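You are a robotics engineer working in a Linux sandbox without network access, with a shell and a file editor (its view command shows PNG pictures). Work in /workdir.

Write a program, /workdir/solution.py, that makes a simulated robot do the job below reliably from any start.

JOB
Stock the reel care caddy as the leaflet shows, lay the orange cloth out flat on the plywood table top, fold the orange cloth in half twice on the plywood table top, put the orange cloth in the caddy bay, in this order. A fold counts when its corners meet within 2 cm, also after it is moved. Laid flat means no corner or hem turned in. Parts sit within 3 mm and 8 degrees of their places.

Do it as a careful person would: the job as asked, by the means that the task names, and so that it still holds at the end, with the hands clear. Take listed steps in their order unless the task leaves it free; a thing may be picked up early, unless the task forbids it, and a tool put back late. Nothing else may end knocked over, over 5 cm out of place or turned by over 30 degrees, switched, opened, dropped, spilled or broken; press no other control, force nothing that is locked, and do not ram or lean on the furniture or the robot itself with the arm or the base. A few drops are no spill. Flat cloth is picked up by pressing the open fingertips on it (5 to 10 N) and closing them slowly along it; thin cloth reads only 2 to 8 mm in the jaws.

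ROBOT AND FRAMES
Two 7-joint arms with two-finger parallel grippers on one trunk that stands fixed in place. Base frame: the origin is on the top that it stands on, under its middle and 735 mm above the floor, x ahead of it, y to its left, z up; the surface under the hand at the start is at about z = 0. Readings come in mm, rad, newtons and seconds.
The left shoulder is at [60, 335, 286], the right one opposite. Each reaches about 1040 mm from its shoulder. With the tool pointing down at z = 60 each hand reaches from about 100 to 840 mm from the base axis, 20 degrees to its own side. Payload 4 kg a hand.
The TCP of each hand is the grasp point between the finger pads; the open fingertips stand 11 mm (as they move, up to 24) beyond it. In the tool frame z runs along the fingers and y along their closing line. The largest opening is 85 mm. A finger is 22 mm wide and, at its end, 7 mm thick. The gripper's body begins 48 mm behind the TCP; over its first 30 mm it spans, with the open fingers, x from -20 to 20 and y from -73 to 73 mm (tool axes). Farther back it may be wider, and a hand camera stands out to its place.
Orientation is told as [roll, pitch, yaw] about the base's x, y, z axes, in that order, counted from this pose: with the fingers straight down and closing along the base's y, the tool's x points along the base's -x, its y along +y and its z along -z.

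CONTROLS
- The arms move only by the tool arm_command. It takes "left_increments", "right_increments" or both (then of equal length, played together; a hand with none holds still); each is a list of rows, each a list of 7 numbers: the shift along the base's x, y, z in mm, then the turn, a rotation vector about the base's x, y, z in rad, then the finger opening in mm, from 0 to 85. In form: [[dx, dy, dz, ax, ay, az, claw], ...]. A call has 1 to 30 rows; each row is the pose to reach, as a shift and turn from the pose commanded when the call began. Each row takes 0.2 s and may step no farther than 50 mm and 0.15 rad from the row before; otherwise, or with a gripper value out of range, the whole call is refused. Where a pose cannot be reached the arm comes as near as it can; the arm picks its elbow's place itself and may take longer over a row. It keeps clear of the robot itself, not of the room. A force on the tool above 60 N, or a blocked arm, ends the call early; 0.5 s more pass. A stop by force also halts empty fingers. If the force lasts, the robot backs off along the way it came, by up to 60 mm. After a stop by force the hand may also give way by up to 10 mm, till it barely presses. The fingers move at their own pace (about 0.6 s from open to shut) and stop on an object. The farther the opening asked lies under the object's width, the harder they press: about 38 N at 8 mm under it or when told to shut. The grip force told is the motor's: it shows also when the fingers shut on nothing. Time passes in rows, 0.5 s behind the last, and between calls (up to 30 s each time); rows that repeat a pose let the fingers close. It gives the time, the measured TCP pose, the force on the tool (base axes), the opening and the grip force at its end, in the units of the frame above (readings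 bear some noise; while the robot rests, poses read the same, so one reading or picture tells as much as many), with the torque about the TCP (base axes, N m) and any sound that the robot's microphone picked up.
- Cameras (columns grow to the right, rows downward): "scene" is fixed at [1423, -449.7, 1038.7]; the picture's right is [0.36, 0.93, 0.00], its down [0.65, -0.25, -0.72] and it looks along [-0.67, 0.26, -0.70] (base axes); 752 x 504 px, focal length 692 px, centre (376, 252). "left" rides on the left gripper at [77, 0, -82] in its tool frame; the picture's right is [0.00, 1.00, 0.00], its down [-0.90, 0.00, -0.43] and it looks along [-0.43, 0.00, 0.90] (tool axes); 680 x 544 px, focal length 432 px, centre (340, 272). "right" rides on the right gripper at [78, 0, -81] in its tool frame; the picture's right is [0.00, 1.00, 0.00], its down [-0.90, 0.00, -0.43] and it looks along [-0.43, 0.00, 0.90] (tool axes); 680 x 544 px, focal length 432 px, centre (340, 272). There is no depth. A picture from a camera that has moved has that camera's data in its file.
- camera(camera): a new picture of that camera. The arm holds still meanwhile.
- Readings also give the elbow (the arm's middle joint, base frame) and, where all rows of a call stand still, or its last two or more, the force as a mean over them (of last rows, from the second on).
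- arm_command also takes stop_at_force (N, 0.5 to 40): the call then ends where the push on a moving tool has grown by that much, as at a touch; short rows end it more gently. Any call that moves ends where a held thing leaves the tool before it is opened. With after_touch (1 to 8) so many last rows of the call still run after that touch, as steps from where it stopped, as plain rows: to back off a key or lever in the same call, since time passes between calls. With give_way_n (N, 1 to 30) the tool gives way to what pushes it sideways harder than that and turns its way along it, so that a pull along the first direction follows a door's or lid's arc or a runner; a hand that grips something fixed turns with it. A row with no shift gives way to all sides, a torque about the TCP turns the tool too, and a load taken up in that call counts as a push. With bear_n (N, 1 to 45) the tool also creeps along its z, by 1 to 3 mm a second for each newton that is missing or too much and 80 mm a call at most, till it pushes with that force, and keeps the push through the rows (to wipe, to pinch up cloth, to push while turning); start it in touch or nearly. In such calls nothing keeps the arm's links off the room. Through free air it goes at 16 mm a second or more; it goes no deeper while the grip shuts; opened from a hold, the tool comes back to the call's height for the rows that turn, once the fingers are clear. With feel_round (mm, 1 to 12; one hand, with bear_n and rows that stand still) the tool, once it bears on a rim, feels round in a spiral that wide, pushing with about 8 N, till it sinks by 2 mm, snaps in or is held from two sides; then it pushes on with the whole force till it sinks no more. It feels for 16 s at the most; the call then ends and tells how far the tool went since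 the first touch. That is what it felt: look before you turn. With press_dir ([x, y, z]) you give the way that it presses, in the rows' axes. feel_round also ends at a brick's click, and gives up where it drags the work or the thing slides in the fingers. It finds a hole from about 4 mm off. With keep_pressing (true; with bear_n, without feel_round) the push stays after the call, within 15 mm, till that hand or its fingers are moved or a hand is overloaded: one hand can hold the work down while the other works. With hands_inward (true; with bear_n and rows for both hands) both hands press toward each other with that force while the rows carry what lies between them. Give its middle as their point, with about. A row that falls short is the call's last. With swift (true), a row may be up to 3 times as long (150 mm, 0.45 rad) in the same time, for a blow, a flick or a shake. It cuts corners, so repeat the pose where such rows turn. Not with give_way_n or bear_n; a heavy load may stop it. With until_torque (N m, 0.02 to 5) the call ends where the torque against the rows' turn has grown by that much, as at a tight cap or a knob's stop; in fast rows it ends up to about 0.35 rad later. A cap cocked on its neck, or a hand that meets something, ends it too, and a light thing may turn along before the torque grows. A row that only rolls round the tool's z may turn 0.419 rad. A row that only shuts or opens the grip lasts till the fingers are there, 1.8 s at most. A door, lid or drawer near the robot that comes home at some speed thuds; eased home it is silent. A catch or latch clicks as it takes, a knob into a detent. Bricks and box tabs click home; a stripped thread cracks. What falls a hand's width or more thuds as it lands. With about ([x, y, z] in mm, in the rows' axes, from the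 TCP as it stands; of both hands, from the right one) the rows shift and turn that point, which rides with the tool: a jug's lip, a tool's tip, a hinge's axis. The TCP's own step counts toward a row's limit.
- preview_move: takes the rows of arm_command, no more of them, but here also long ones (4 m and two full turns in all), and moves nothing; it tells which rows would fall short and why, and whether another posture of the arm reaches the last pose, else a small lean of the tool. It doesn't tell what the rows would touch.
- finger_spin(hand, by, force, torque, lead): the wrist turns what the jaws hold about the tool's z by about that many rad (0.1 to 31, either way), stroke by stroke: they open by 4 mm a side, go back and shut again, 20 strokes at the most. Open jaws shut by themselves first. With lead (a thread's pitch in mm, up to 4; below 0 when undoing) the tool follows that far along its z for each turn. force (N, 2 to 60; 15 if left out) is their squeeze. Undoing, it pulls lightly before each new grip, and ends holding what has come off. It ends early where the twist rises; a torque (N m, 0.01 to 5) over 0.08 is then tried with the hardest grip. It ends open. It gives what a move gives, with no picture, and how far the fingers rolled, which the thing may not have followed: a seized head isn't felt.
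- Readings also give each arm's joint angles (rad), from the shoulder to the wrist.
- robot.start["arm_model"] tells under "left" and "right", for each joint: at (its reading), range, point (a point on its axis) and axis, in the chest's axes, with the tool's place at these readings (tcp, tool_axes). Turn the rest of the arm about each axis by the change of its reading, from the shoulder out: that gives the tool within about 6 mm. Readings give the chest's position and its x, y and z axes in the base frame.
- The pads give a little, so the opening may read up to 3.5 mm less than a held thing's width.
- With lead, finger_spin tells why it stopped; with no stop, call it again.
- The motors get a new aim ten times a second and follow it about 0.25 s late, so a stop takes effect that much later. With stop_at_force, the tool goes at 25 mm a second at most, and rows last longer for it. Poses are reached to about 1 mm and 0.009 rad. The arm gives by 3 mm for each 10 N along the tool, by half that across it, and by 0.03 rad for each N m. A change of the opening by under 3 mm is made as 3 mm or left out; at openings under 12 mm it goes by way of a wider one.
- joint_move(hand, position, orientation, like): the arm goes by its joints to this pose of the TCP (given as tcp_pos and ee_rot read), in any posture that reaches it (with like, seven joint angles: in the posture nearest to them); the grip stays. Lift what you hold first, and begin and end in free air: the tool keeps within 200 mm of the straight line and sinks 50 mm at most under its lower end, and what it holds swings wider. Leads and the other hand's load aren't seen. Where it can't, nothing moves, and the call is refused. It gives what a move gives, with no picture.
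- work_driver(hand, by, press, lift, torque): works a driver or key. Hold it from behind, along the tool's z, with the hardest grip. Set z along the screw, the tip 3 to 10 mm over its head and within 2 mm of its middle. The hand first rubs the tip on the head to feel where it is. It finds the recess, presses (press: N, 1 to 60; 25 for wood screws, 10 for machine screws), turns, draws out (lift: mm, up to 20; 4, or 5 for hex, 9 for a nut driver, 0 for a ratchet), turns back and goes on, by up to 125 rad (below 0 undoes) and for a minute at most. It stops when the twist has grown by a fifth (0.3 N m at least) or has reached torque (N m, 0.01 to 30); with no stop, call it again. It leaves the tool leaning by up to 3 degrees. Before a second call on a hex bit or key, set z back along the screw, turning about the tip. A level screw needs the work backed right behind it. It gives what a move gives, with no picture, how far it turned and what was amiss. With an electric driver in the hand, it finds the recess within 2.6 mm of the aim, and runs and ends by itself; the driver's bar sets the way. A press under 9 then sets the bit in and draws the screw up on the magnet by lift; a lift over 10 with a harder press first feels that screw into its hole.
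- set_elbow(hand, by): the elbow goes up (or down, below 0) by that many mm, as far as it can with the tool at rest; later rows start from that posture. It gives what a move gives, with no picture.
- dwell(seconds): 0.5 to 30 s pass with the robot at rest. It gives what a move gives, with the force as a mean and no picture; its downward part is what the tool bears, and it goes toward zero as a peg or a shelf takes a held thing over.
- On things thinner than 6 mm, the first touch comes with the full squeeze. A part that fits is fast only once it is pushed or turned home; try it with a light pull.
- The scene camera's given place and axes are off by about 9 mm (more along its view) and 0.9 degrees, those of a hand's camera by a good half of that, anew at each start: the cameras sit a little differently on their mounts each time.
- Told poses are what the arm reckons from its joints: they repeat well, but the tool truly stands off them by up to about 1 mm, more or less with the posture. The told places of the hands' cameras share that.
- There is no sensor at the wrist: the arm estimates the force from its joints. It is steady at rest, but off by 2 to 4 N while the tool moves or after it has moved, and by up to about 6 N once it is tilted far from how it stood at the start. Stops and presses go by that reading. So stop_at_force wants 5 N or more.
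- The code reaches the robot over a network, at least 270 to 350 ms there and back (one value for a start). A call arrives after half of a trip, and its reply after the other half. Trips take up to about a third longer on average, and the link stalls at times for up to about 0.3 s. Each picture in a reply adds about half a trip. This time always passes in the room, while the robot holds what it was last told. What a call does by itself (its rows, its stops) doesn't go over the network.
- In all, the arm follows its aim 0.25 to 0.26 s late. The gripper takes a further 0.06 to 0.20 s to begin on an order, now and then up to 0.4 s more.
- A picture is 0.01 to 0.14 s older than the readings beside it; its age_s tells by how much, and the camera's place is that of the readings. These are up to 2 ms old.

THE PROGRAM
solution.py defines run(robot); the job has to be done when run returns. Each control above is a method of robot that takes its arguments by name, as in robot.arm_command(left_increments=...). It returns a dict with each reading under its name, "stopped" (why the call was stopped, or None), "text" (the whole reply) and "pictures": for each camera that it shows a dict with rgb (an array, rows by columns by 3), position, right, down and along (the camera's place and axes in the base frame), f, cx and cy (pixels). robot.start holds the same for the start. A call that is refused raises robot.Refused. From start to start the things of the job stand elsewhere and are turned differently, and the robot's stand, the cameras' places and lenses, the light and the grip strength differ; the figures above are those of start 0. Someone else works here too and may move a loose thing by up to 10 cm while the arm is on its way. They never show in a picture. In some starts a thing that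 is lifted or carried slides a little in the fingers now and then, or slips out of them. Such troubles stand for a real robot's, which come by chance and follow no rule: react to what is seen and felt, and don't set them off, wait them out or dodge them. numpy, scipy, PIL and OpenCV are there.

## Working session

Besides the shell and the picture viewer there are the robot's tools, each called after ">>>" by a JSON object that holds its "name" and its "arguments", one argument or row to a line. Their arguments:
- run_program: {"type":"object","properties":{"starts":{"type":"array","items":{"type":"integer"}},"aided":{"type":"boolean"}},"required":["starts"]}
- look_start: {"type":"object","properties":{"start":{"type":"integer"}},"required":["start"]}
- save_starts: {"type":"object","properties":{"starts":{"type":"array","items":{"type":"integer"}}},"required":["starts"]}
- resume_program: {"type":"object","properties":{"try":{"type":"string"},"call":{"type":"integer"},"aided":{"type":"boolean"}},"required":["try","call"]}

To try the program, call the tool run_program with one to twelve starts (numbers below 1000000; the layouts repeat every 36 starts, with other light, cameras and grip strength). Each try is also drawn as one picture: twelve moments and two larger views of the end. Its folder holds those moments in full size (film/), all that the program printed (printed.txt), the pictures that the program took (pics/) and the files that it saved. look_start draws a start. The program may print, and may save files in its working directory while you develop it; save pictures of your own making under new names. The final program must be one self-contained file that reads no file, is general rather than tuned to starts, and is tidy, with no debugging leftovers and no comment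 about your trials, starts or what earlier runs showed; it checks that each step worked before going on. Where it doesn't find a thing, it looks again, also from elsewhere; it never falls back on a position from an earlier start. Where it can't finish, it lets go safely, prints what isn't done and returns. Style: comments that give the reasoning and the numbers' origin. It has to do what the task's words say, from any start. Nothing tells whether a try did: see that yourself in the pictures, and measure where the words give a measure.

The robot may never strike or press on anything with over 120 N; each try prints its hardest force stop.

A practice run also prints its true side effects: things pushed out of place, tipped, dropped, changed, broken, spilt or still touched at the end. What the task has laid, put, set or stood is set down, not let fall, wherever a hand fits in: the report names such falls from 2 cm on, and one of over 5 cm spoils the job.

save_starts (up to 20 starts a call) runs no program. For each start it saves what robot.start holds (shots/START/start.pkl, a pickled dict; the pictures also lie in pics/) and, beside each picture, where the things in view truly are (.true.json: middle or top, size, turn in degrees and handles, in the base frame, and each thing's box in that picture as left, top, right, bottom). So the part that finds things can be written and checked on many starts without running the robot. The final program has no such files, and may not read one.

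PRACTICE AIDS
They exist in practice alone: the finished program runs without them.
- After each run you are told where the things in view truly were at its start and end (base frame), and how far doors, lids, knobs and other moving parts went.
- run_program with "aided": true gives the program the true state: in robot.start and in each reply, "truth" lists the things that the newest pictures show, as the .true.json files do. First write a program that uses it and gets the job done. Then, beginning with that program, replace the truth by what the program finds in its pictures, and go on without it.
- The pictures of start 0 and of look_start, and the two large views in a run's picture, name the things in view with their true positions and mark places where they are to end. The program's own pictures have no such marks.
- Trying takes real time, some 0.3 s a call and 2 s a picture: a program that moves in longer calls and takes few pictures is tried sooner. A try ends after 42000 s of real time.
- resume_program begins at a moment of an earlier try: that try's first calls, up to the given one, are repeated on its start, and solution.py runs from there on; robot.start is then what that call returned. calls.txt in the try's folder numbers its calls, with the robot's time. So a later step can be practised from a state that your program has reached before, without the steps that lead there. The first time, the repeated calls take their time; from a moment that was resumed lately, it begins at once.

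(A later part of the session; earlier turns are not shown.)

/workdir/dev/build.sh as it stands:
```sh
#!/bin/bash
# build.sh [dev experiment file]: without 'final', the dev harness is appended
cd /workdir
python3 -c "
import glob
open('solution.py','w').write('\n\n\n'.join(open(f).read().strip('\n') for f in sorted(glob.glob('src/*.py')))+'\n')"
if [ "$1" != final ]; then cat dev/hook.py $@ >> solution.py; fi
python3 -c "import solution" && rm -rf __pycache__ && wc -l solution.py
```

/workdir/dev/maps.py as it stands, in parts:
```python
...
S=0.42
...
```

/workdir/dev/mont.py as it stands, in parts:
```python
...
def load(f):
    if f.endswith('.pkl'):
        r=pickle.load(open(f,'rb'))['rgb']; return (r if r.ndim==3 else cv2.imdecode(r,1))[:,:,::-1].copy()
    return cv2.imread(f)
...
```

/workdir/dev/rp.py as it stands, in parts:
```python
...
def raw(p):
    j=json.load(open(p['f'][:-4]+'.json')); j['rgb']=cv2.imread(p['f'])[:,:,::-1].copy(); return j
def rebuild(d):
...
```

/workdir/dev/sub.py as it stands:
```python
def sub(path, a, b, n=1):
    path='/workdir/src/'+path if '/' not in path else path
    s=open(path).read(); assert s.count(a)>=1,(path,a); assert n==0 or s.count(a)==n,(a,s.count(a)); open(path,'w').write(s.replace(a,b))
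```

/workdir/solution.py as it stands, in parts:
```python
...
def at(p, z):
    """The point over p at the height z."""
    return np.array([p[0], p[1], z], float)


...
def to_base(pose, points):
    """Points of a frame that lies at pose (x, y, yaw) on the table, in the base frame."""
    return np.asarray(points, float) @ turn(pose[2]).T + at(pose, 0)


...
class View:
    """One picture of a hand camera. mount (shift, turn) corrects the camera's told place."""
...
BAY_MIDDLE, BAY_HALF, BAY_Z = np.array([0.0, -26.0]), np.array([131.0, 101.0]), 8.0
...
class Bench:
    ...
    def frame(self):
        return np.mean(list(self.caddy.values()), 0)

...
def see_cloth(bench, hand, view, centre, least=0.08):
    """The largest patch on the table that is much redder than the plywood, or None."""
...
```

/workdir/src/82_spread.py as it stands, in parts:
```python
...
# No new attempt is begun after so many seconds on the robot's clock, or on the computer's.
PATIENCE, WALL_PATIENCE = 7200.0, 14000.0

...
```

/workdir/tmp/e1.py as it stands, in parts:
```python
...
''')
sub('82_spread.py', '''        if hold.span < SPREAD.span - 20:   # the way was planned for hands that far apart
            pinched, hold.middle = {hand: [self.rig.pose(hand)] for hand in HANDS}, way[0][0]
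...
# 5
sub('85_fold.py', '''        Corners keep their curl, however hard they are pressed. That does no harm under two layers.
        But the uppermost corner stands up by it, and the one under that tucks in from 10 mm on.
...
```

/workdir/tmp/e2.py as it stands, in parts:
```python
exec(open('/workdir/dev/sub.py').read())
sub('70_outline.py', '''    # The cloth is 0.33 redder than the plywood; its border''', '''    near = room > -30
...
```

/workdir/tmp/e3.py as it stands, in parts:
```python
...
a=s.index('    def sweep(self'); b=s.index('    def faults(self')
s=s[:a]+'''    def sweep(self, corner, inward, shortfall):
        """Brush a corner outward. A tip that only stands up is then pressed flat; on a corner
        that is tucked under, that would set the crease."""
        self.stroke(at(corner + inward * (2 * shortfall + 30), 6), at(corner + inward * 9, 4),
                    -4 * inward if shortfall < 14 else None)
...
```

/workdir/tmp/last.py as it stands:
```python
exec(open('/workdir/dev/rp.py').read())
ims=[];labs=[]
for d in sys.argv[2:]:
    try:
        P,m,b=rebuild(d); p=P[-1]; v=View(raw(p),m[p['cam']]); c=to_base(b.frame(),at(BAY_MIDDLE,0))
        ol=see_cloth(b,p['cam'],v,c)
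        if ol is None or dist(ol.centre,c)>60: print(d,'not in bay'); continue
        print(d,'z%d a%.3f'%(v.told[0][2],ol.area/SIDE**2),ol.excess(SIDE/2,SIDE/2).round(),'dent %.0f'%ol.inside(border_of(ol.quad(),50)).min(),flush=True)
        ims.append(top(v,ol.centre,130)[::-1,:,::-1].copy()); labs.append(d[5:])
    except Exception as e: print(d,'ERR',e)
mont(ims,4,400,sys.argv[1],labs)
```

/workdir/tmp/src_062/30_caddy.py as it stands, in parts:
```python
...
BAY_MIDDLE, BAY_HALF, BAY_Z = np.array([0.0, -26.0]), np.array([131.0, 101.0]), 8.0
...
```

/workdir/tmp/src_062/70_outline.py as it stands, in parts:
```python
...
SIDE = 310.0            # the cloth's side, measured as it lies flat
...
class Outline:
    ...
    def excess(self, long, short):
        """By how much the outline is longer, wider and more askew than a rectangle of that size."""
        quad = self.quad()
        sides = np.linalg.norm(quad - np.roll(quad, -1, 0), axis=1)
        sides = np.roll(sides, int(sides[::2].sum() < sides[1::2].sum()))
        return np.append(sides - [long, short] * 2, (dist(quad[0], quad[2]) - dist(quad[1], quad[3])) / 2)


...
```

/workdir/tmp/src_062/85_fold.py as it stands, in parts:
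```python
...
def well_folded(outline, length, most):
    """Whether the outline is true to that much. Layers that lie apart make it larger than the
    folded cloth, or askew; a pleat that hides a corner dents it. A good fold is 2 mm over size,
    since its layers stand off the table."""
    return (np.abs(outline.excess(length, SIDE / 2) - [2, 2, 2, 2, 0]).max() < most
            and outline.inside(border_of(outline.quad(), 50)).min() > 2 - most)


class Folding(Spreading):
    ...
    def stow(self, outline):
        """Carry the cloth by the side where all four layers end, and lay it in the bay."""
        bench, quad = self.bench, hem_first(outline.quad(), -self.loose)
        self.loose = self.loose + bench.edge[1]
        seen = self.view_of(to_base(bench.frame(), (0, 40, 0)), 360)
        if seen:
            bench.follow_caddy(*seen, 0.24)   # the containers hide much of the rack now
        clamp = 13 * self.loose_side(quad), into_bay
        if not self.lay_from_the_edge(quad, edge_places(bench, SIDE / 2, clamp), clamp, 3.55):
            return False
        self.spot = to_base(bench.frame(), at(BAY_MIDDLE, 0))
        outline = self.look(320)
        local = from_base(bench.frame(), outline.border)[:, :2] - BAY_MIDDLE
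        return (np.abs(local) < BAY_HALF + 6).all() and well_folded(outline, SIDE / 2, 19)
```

View /workdir/tmp/a.jpg

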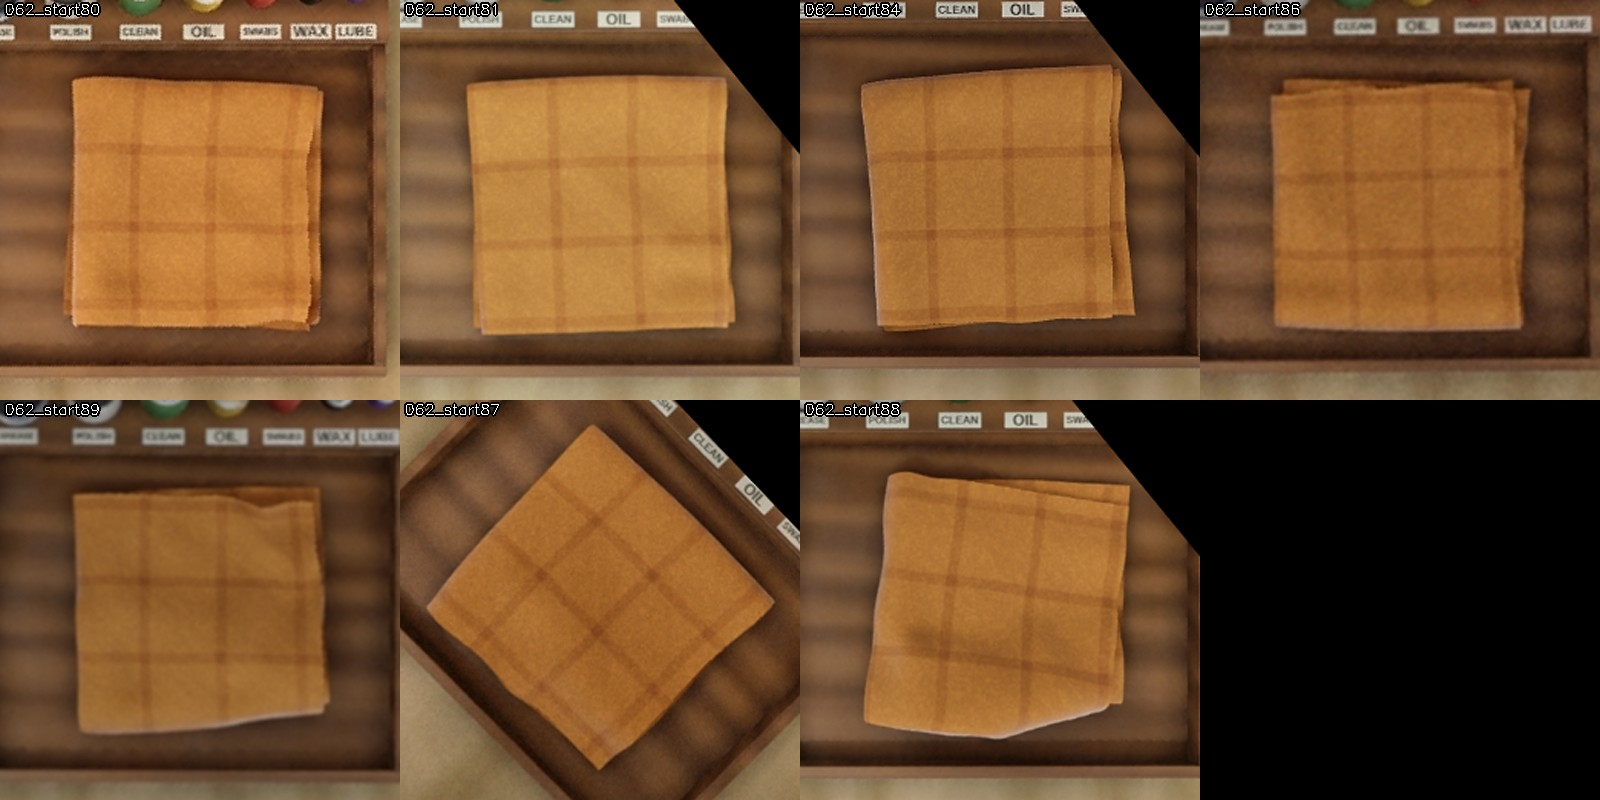

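View /workdir/runs/062_start88/film.png

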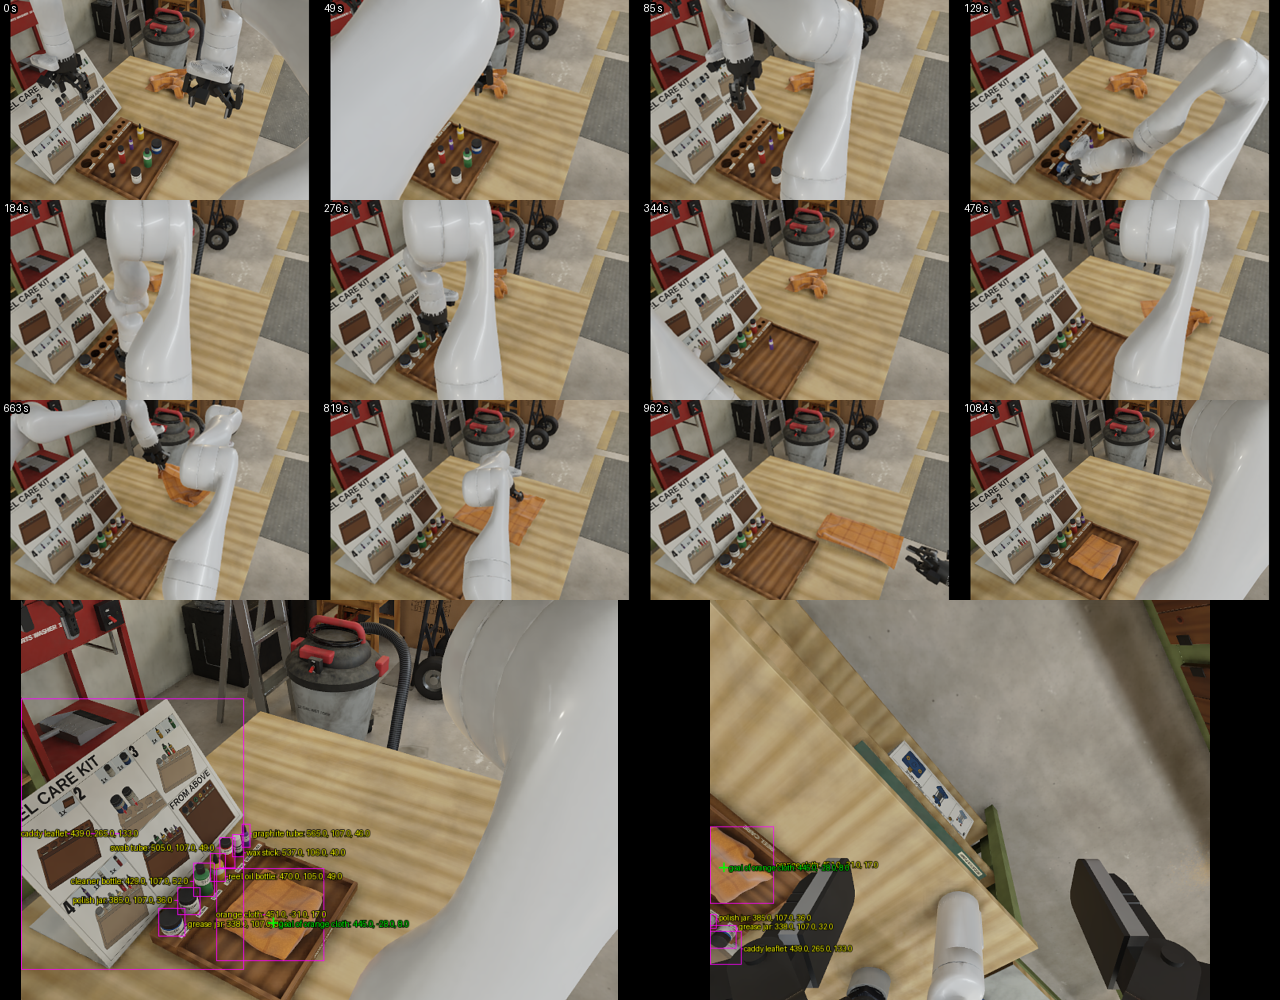

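```bash
cd /workdir; for s in 80 81 82 83 84 85 86 87 88 89; do echo "== $s"; grep -i -n "left the tool\|thud\|slip\|blocked\|crack\|refus" runs/062_start$s/calls.txt | cut -c1-200; done; echo; head -3 runs/062_start88/calls.txt | cut -c1-250; ls runs/062_start88; sed -n 1,190p runs/062_start88/calls.txt | grep -v "camera" | grep -i "stop" | cut -c1-170 | head -40
```

```text
== 80
== 81
== 82
== 83
== 84
== 85
== 86
== 87
== 88
== 89

1 1.9 s arm_command
2 10.3 s joint_move
3 18.0 s joint_move
calls.txt
film
film.png
pics
printed.txt
solution.py
state.pkl
```

```bash
cd /workdir; A=$(ls -d runs/059_start* runs/060_start* 2>/dev/null); n=$(echo $A | wc -w); echo $n; (timeout 120 python3 tmp/last.py tmp/b.jpg $(echo $A | cut -d' ' -f1-$((n/2))) > tmp/lB.txt 2>&1 &); timeout 120 python3 tmp/last.py tmp/c.jpg $(echo $A | cut -d' ' -f$((n/2+1))-) 2>&1 | tail -20; sleep 3; tail -20 tmp/lB.txt; grep -n "def excess" -A10 src/70_outline.py
```

```text
13
runs/060_start26 not in bay
runs/060_start29 z600 a0.254 [ 0. -0.  3. -2.  1.] dent -4
runs/060_start3 not in bay
runs/060_start31 not in bay
runs/060_start34 not in bay
runs/060_start5 z599 a0.277 [ 8.  5. 10.  9.  2.] dent -8
runs/060_start8 not in bay
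runs/059_start18 ERR (10, 56)
runs/060_start12 z319 a0.251 [  0. -16.  17.   0.  -1.] dent -6
runs/060_start15 not in bay
runs/060_start2 z319 a0.251 [ -2. -10.  11.   3.  -6.] dent -6
runs/060_start20 not in bay
runs/060_start22 z319 a0.254 [ 5. -1. -3.  1.  1.] dent -4
100:    def excess(self, long, short):
101-        """By how much the outline is longer, wider and more askew than a rectangle of that size."""
102-        quad = self.quad()
103-        sides = np.linalg.norm(quad - np.roll(quad, -1, 0), axis=1)
104-        sides = np.roll(sides, int(sides[::2].sum() < sides[1::2].sum()))
105-        return np.append(sides - [long, short] * 2, (dist(quad[0], quad[2]) - dist(quad[1], quad[3])) / 2)
106-
107-
108-def box_corners(low, high):
109-    return np.array(list(itertools.product(*zip(low, high))), float)
110-
```

```bash
cd /workdir; python3 - <<'EOF'
exec(open('/workdir/dev/sub.py').read())
sub('85_fold.py', '''        return (np.abs(local) < BAY_HALF + 6).all() and well_folded(outline, SIDE / 2, 19)
''', '''        # Diagonals that differ by 2 cm mean layers that have shifted by as much on the way.
        square = abs(outline.excess(SIDE / 2, SIDE / 2)[4]) < 10
        return (np.abs(local) < BAY_HALF + 6).all() and square and well_folded(outline, SIDE / 2, 19)
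''')
sub('82_spread.py', 'PATIENCE, WALL_PATIENCE = 7200.0, 14000.0', '''# A try may last 42000 s of real time; the rest is left for the attempt that is under way.
PATIENCE, WALL_PATIENCE = 7200.0, 36000.0''')
EOF
grep -n -B3 -A1 "^PATIENCE" src/82_spread.py; awk 'length>109' src/*.py
for s in 80 81 82 83 84 85 86 87 88 89; do echo -n "$s printed: "; cat runs/062_start$s/printed.txt | cut -c1-160 | tr '\n' '|'; echo; done
python3 - <<'EOF'
import glob,json
for s in (84,88):
    print('==',s)
    for f in sorted(glob.glob(f'/workdir/runs/062_start{s}/pics/*.json'))[:70]:
        j=json.load(open(f)); n=int(f.split('/')[-1].split('_')[0])
        if n<185: print(f.split('/')[-1][:-5],[round(x) for x in j['position']],end='; ')
    print()
EOF
SEED=1 N=1 timeout 200 python3 dev/dry2.py 0 2>&1 | tail -4
```

```text
2-
3-# No new attempt is begun after so many seconds on the robot's clock, or on the computer's.
4-# A try may last 42000 s of real time; the rest is left for the attempt that is under way.
5:PATIENCE, WALL_PATIENCE = 7200.0, 36000.0
6-
80 printed: 
81 printed: 
82 printed: Not done: laying the cloth flat, its first fold, its second fold, putting it in the bay (no attempt has passed its checks in time)|
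83 printed: Not done: laying the cloth flat, its first fold, its second fold, putting it in the bay (no attempt has passed its checks in time)|
84 printed: 
85 printed: Not done: laying the cloth flat, its first fold, its second fold, putting it in the bay (no attempt has passed its checks in time)|
86 printed: 
87 printed: 
88 printed: 
89 printed: 
== 84
000_left [354, 160, 380]; 000_right [411, -238, 396]; 000_scene [66, -351, 884]; 008_left [362, -35, 560]; 012_left [505, -16, 342]; 016_left [511, 14, 402]; 019_left [446, 96, 321]; 022_left [726, 193, 600]; 026_right [351, -116, 560]; 030_right [573, 23, 342]; 034_right [489, 113, 401]; 038_right [323, 123, 321]; 041_right [726, -195, 599]; 045_right [573, -97, 371]; 048_right [405, 113, 372]; 051_right [611, -76, 217]; 055_right [591, -77, 137]; 059_right [413, 106, 184]; 066_right [429, 106, 218]; 068_right [470, -77, 218]; 072_right [449, -77, 137]; 077_right [460, 106, 184]; 084_right [475, 106, 217]; 086_right [540, -80, 218]; 090_right [520, -79, 137]; 094_right [504, 106, 184]; 101_right [520, 106, 217]; 103_right [635, 9, 218]; 106_right [614, 8, 137]; 110_right [545, 106, 184]; 117_right [559, 107, 217]; 119_right [508, 6, 218]; 123_right [488, 7, 138]; 127_right [580, 106, 185]; 131_right [580, 106, 171]; 138_right [594, 106, 217]; 140_right [444, 3, 219]; 143_right [425, 3, 138]; 147_right [611, 105, 184]; 154_right [626, 106, 218]; 156_right [572, 10, 218]; 160_right [552, 10, 138]; 163_right [640, 105, 185]; 168_right [639, 106, 171]; 174_right [653, 106, 218]; 176_right [713, -50, 560]; 
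== 88
000_left [346, 180, 338]; 000_right [402, -256, 414]; 000_scene [2, -368, 766]; 008_left [361, -32, 560]; 012_left [504, -17, 342]; 016_left [510, 16, 402]; 019_left [444, 95, 322]; 022_left [727, 194, 600]; 026_right [352, -116, 560]; 030_right [586, 20, 341]; 033_right [502, 112, 402]; 037_right [340, 124, 322]; 041_right [727, -196, 600]; 045_right [574, -96, 371]; 048_right [406, 115, 372]; 051_right [614, -77, 217]; 055_right [593, -76, 137]; 063_right [575, -95, 371]; 065_right [431, 8, 231]; 068_right [302, 109, 232]; 075_right [125, 107, 168]; 084_right [342, 39, 210]; 087_right [320, 41, 129]; 091_right [414, 106, 184]; 098_right [430, 108, 217]; 100_right [472, -76, 217]; 104_right [452, -76, 138]; 108_right [462, 107, 184]; 114_right [477, 107, 218]; 117_right [542, -80, 218]; 120_right [523, -79, 137]; 124_right [507, 106, 184]; 130_right [522, 107, 218]; 133_right [638, 9, 217]; 136_right [617, 8, 137]; 140_right [546, 107, 184]; 146_right [562, 106, 217]; 148_right [510, 6, 218]; 152_right [490, 6, 138]; 156_right [581, 107, 185]; 160_right [582, 105, 172]; 166_right [597, 107, 218]; 169_right [430, -74, 232]; 171_right [314, 41, 232]; 178_right [233, 23, 282]; 
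  slid to [ 505.11 -340.45    0.  ] turn 1.65
  clamp 0.1 right take [ 488.7  -429.56    6.95   -0.11    0.19    1.35   50.  ] u 60 loose [-0.91 -1.08  0.  ]
  stow cpu 1.5 sim 60 
steps left [] clock 410 calls 135
```

```bash
cd /workdir; sed -n 1,361p src/60_stock.py | sed -n 170,361p; ls runs/062_start88/film
```

```text
        return self.holds(hand, part)

    def holds(self, hand, part):
        return (self.rig.read[hand + "_grip_force"] > 8
                and abs(self.rig.width(hand) - 2 * part.radius) < 4)

    def let_go(self, hand, part):
        rig = self.rig
        here = changed(rig.pose(hand), opening=max(rig.opening[hand], 2 * part.radius + 13))
        rig.go(hand, here)
        back = here[:3] - axes_of(here)[:, 2] * HOVER   # out along the fingers
        rig.go(hand, reaching(hand, pose_at(back, here[3], here[4:6], here[6])))

    def look_at_grip(self, hand, part, held):
        view, maps = self.look(hand)
        return view, find_in_grip(view, maps, part, self.rig.pose(hand), held)

    def stand_at(self, hand, part, held, foot, facing):
        """Carry what is held over the caps to that place, set it down upright and let go."""
        rig, opening = self.rig, self.rig.opening[hand]
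        high = upright(held, at(foot, TALLEST + SLIP), facing, opening)
        rig.go(hand, changed(rig.pose(hand), z=max(high[2], 190)), high, step=25)
        if self.holds(hand, part):
            held = self.look_at_grip(hand, part, held)[1]
            rig.go(hand, upright(held, foot + 20 * UP, facing, opening), step=25)
            rig.feel_down(hand, upright(held, foot - 6 * UP, facing, opening), 6)
        self.let_go(hand, part)

    def take(self, hand, part):
        """Grip the standing container; gives its sighting in the tool frame, or None."""
        rig, foot = self.rig, self.seen[part.hole].foot
        grip = self.best_grip(hand, part, self.seen[part.hole]).pose
        # Someone may move it at any time: look from above, and again from between the fingers.
        # From 20 mm aside the camera sees enough of even the squat jar's side.
        hover = changed(grip, opening=WIDE, by=UP * HOVER + 20 * toward(grip[3]))
        travel(rig, self.bench, hand, reaching(hand, hover))
        sighting = find_standing(*self.look(hand), part, places(self.bench.caddy[hand], foot, 21, 2))
        if sighting.score < SURE:
            self.refuted.append((part.hole, foot))
            return None
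        self.seen[part.hole], grip = sighting, changed(grip, by=sighting.foot - foot)
        rig.go(hand, reaching(hand, changed(grip, by=UP * HOVER)))
        if rig.feel_down(hand, grip, 8):
            sighting = sharpen(*self.look(hand), part, sighting.foot, UP)
            # The palm hides the cap now, so the likeness is lower.
            if sighting.score > 0.2 and self.close_on(hand, part):
                return in_tool(rig.pose(hand), sighting)
        self.let_go(hand, part)
        return None

    def low_way(self, part, start):
        """A way for the foot, just over the rack, between the others to its hole; or None."""
        caddy = self.bench.frame()
        across = toward(caddy[2] + np.pi / 2) * (part.radius + 4)
        outline = np.array([UP * -10, UP * 20, UP * 45 + across, UP * 45 - across])
        radii = np.array([part.radius, part.radius, 13, 13])

        def room(way):
            points = np.concatenate([np.linspace(a, b, 16) for a, b in zip(way, way[1:])])
            return self.gap(part, (points[:, None] + outline).reshape(-1, 3), np.tile(radii, 48))

        # Over to a lane that runs along the rack, down that lane, and square to the hole.
        end = HOLE_U[part.hole]
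        ways = [np.vstack([start, to_base(caddy, [[u, v, z], [end, v, z], [end, HOLE_V, z]])])
                for u, v, z in grid((0, 20), (130, 70), 10, start[2]).reshape(-1, 3)]
        best = max(ways, key=lambda way: min(room(way), 8) - 0.01 * sum(map(dist, way, way[1:])))
        return best if room(best) > 3 else None

    def carry(self, hand, part, held):
        """Bring the container over its hole."""
        rig, caddy, grip = self.rig, self.bench.caddy[hand], self.rig.pose(hand)
        start, end, way = self.seen[part.hole].foot, hole_of(part, caddy, RACK_Z + SLIP), None
        # Carried low it has little way to fall; otherwise it goes over all the caps.
        if abs(wrap(caddy[2] - grip[3])) < 0.1 and not self.missing() and start[2] == BAY_Z:
            way = self.low_way(part, at(start, end[2]))
        if way is not None:
            rig.go(hand, *(upright(held, p, caddy[2], grip[6]) for p in way), stop_at_force=10)
        if way is None or dist(rig.pose(hand)[:3], upright(held, end, caddy[2], 0)[:3]) > 5:
            high = upright(held, at(end, TALLEST + SLIP), caddy[2], grip[6])
            if self.holds(hand, part):
                rig.go(hand, changed(rig.pose(hand), z=high[2]), high,
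                       upright(held, end, caddy[2], grip[6]), step=25)

    def insert(self, hand, part, held):
        """Lower the container into its hole and let go; gives None then, else how it is held."""
        rig, opening = self.rig, self.rig.opening[hand]
        for attempt in range(3):
            if not self.holds(hand, part):
                break
            # It may have slid on the way, and the caddy stands loose: look at both.
            view, held = self.look_at_grip(hand, part, held)
            if not self.bench.check_caddy(hand, view):
                rig.go(hand, reaching(hand, changed(rig.pose(hand), z=270)), step=25)
                if not self.bench.follow_caddy(hand, rig.look(hand), 0.24):
                    break
                caddy = self.bench.caddy[hand]
                rig.go(hand, *(upright(held, hole_of(part, caddy, z + SLIP), caddy[2], opening)
                               for z in (TALLEST, RACK_Z)), step=25)
                continue
            caddy = self.bench.caddy[hand]
            over, down = (upright(held, hole_of(part, caddy, z), caddy[2], opening)
                          for z in (RACK_Z + 5, HOLE_Z - 8))
            rig.go(hand, changed(over, z=max(over[2], rig.pose(hand)[2])))
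            rig.go(hand, over, down, stop_at_force=6)
            if attempt and rig.pose(hand)[2] > down[2] + 14 and self.holds(hand, part):
                rig.go(hand, rig.pose(hand), bear_n=8, feel_round=3)
                rig.go(hand, changed(rig.pose(hand), z=down[2]), stop_at_force=6)
            if rig.pose(hand)[2] < down[2] + 14:   # on the rim it would be 28 mm short
                self.let_go(hand, part)
                return None
            rig.go(hand, changed(rig.pose(hand), z=over[2] + 8))
        return held

    def seat(self, hand, part):
        rig, bench, held = self.rig, self.bench, self.take(hand, part)
        if held is None:
            return
        self.refuted, facing = [], rig.pose(hand)[3]
        self.carry(hand, part, held)
        held = self.insert(hand, part, held)
        if held is None:
            rig.go(hand, changed(rig.pose(hand), opening=WIDE, by=15 * toward(bench.caddy[hand][2])))
            view, maps = self.look(hand)
            if bench.check_caddy(hand, view) and in_its_hole(view, maps, part, bench.caddy[hand]):
                self.seated.add(part.hole)
        elif self.holds(hand, part):
            self.stand_at(hand, part, held, self.seen[part.hole].foot, facing)   # to start afresh
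        else:
            self.let_go(hand, part)

    def stand_up(self, hand, part):
        """Pick up a fallen container, turn it upright and stand it on the free table top; gives
        its sighting there."""
        rig, bench, sighting, looks = self.rig, self.bench, self.seen[part.hole], []
        middle = sighting.foot + sighting.axis * height_of(part) / 2
        for turned in (-1.2, 1.2):
            beyond = 10 * toward(heading(outward(hand, middle)) + turned)
            travel(rig, bench, hand, above(hand, at(middle + beyond, 150), turned))
            looks.append(self.look(hand))
        sighting = fit_freely(looks, part, sighting)
        grip = self.best_grip(hand, part, sighting).pose
        if sighting.score < 0.28 or grip is None:
            self.refuted.append((part.hole, self.seen[part.hole].foot))
            return None
        travel(rig, bench, hand, reaching(hand, changed(grip, z=TALLEST + 50)))
        if not rig.feel_down(hand, grip, 7):
            rig.go(hand, changed(rig.pose(hand), by=3 * UP))
        if not self.close_on(hand, part):
            self.let_go(hand, part)
            return None
        self.refuted, grip, options = [], rig.pose(hand), []
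        held = in_tool(grip, sighting)
        for foot, facing in itertools.product(places(bench.frame(), bench.frame(), 280, 40),
                                              np.radians(np.arange(0, 360, 30))):
            if (bench.room_at(foot) > 60 and 350 < dist(foot[:2], SHOULDER[hand][:2]) < 660
                    and abs(from_base(bench.frame(), foot)[0]) < 220):   # short of the cloth
                pose = upright(held, foot, facing, grip[6])
                if all(can_take(hand, changed(pose, by=UP * up)) for up in (0, 140)):
                    room = min(bench.clearance(hand, pose, TALLEST),
                               self.gap(part, *arm_balls(hand, pose)), 30)
                    options.append((room - 0.02 * dist(foot, middle)
                                    - 3 * abs(wrap(facing - grip[3])), foot, facing))
        if not options:
            self.let_go(hand, part)
            return None
        _, foot, facing = max(options, key=lambda option: option[0])
        self.stand_at(hand, part, held, foot, facing)
        return Sighting(foot, UP, 1.0)

    def stock(self):
        """Go on till all containers stand in their holes."""
        for _ in range(4 * len(PARTS)):
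            if self.missing():
                self.search()
            jobs = [(self.hand_for(sighting.foot, hole_of(PARTS[hole], self.bench.frame())),
                     PARTS[hole], sighting) for hole, sighting in sorted(self.seen.items())]
            # In the leaflet's order, except that one which is hemmed in waits for the others.
            rooms = [min(self.best_grip(*job).room, 0) for job in jobs]
            if not jobs:
                break
            hand, part, sighting = jobs[np.argmax(rooms)]
            if max(rooms) < -15:   # more likely a mirage, such as its picture on the leaflet
                self.refuted.append((part.hole, self.seen.pop(part.hole).foot))
                continue
            park(self.rig, self.bench, other(hand))
            self.seen[part.hole] = (self.seat if sighting.axis[2] == 1 else self.stand_up)(hand, part)
            self.seen = {hole: sighting for hole, sighting in self.seen.items() if sighting}
        left = [part.name for part in PARTS if part.hole not in self.seated]
        if left:
            raise Trouble("not in the caddy's holes: " + ", ".join(left))


00_0s.png
01_49s.png
02_85s.png
03_129s.png
04_184s.png
05_276s.png
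06_344s.png
07_476s.png
08_663s.png
09_819s.png
10_962s.png
11_1084s.png
```

```bash
cd /workdir; python3 - <<'EOF'
import glob,json,cv2,numpy as np
for s in range(80,90):
    L=[]
    for f in sorted(glob.glob(f'/workdir/runs/062_start{s}/pics/*.json')):
        n=int(f.split('/')[-1].split('_')[0]); z=json.load(open(f))['position'][2]
        if n>44 and z>540: break
        if n>44: L.append((n,round(z)))
    print(s,len(L),'grips',sum(125<z<142 for n,z in L),'searches',[n for n,z in L if 226<z<400][2:],'ends',L[-1][0])
ims=[]
for n in ('055','063','065','068','075','169','171','178'):
    f=glob.glob(f'/workdir/runs/062_start88/pics/{n}_*.png')[0]; im=cv2.resize(cv2.imread(f),(425,340)); cv2.putText(im,n,(5,20),0,0.7,(255,255,255),2); ims.append(im)
cv2.imwrite('/workdir/tmp/a.jpg',np.vstack([np.hstack(ims[:4]),np.hstack(ims[4:])]))
EOF
```

```text
80 30 grips 7 searches [] ends 165
81 32 grips 7 searches [] ends 180
82 31 grips 7 searches [] ends 171
83 31 grips 7 searches [] ends 173
84 32 grips 7 searches [] ends 174
85 31 grips 7 searches [] ends 172
86 31 grips 7 searches [] ends 173
87 30 grips 7 searches [] ends 169
88 40 grips 8 searches [63, 65, 68, 169, 171, 178] ends 215
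89 31 grips 7 searches [] ends 170
```

View /workdir/tmp/a.jpg

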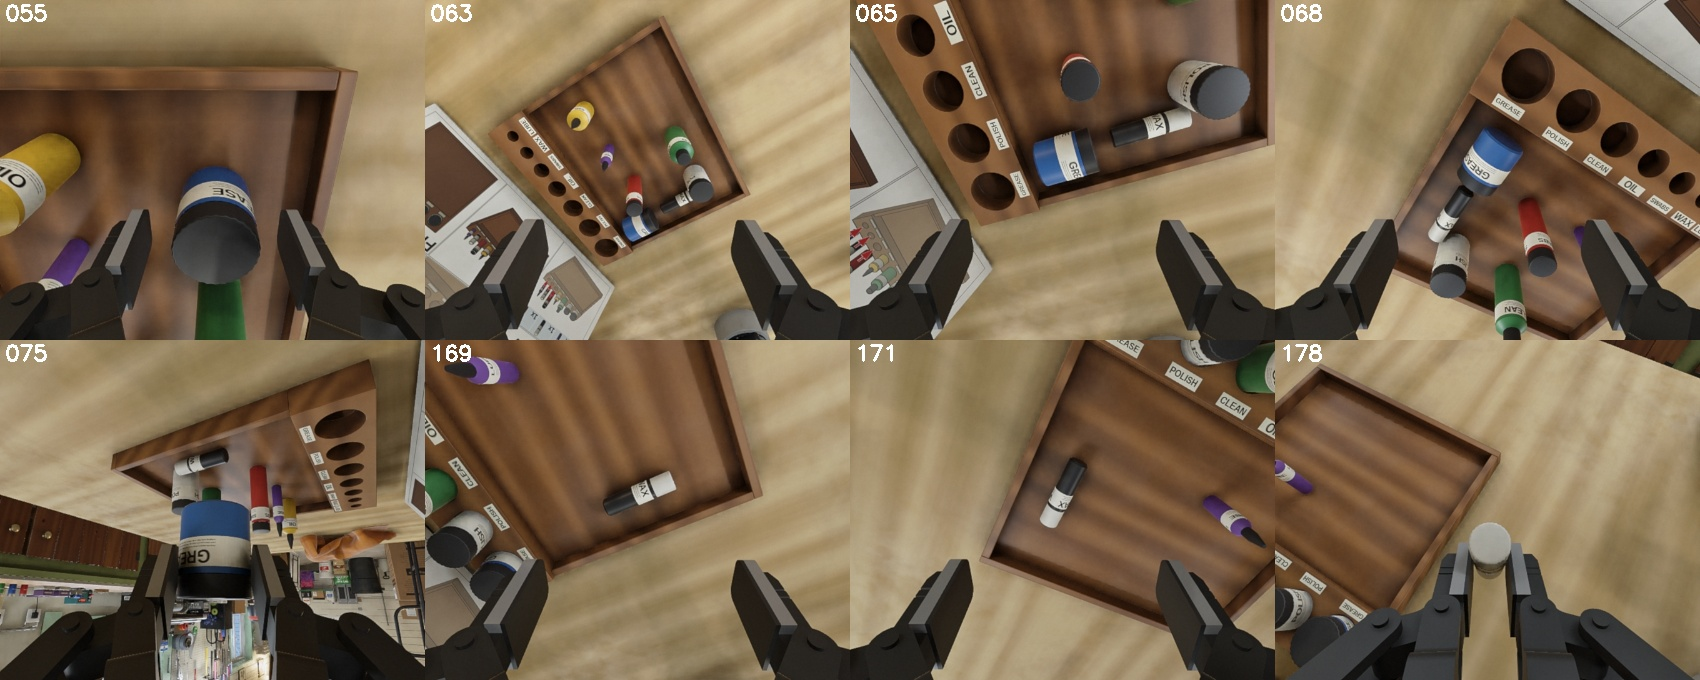

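```bash
cd /workdir; python3 - <<'EOF'
exec(open('/workdir/dev/sub.py').read())
sub('82_spread.py', '# A try may last 42000 s of real time; the rest is left for the attempt that is under way.',
    '# The program is ended after 42000 s of real time; the rest is for the attempt that is under way.')
EOF
dev/build.sh final; diff tmp/solution_062.py solution.py; awk 'length>109' solution.py; grep -n "print(\|open(\|truth\|pickle\|np.load\|imread\|imwrite" solution.py; grep -n -i "#.*\(trial\|batch\|start [0-9]\|earlier run\)" solution.py
cat > tmp/chk.py <<'EOF'
exec(open('/workdir/dev/rp.py').read())
import importlib.util as u
sp=u.spec_from_file_location('s','/workdir/solution.py'); S=u.module_from_spec(sp); sp.loader.exec_module(S); print('imports; run:',callable(S.run),S.WALL_PATIENCE)
for s in (80,81,84,86,89,87,88):
    P,m,b=rebuild('runs/062_start%d'%s); p=P[-1]; ol=see_cloth(b,p['cam'],View(raw(p),m[p['cam']]),to_base(b.frame(),at(BAY_MIDDLE,0)))
    print(s,'passes bay check:',bool(abs(ol.excess(SIDE/2,SIDE/2)[4])<10 and S.well_folded(ol,SIDE/2,19)))
EOF
python3 tmp/chk.py; SEED=2 N=1 timeout 200 python3 dev/dry2.py 5 2>&1 | tail -1; cp solution.py tmp/solution_final.py
```

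```text
2782 solution.py
2342c2342,2343
< PATIENCE, WALL_PATIENCE = 7200.0, 14000.0
---
> # The program is ended after 42000 s of real time; the rest is for the attempt that is under way.
> PATIENCE, WALL_PATIENCE = 7200.0, 36000.0
2734c2735,2737
<         return (np.abs(local) < BAY_HALF + 6).all() and well_folded(outline, SIDE / 2, 19)
---
>         # Diagonals that differ by 2 cm mean layers that have shifted by as much on the way.
>         square = abs(outline.excess(SIDE / 2, SIDE / 2)[4]) < 10
>         return (np.abs(local) < BAY_HALF + 6).all() and square and well_folded(outline, SIDE / 2, 19)
2780:        print(f"Not done: {', '.join(steps)} ({trouble})")
imports; run: True 36000.0
80 passes bay check: True
81 passes bay check: True
84 passes bay check: True
86 passes bay check: True
89 passes bay check: True
87 passes bay check: True
88 passes bay check: False
steps left [] clock 433 calls 149
```

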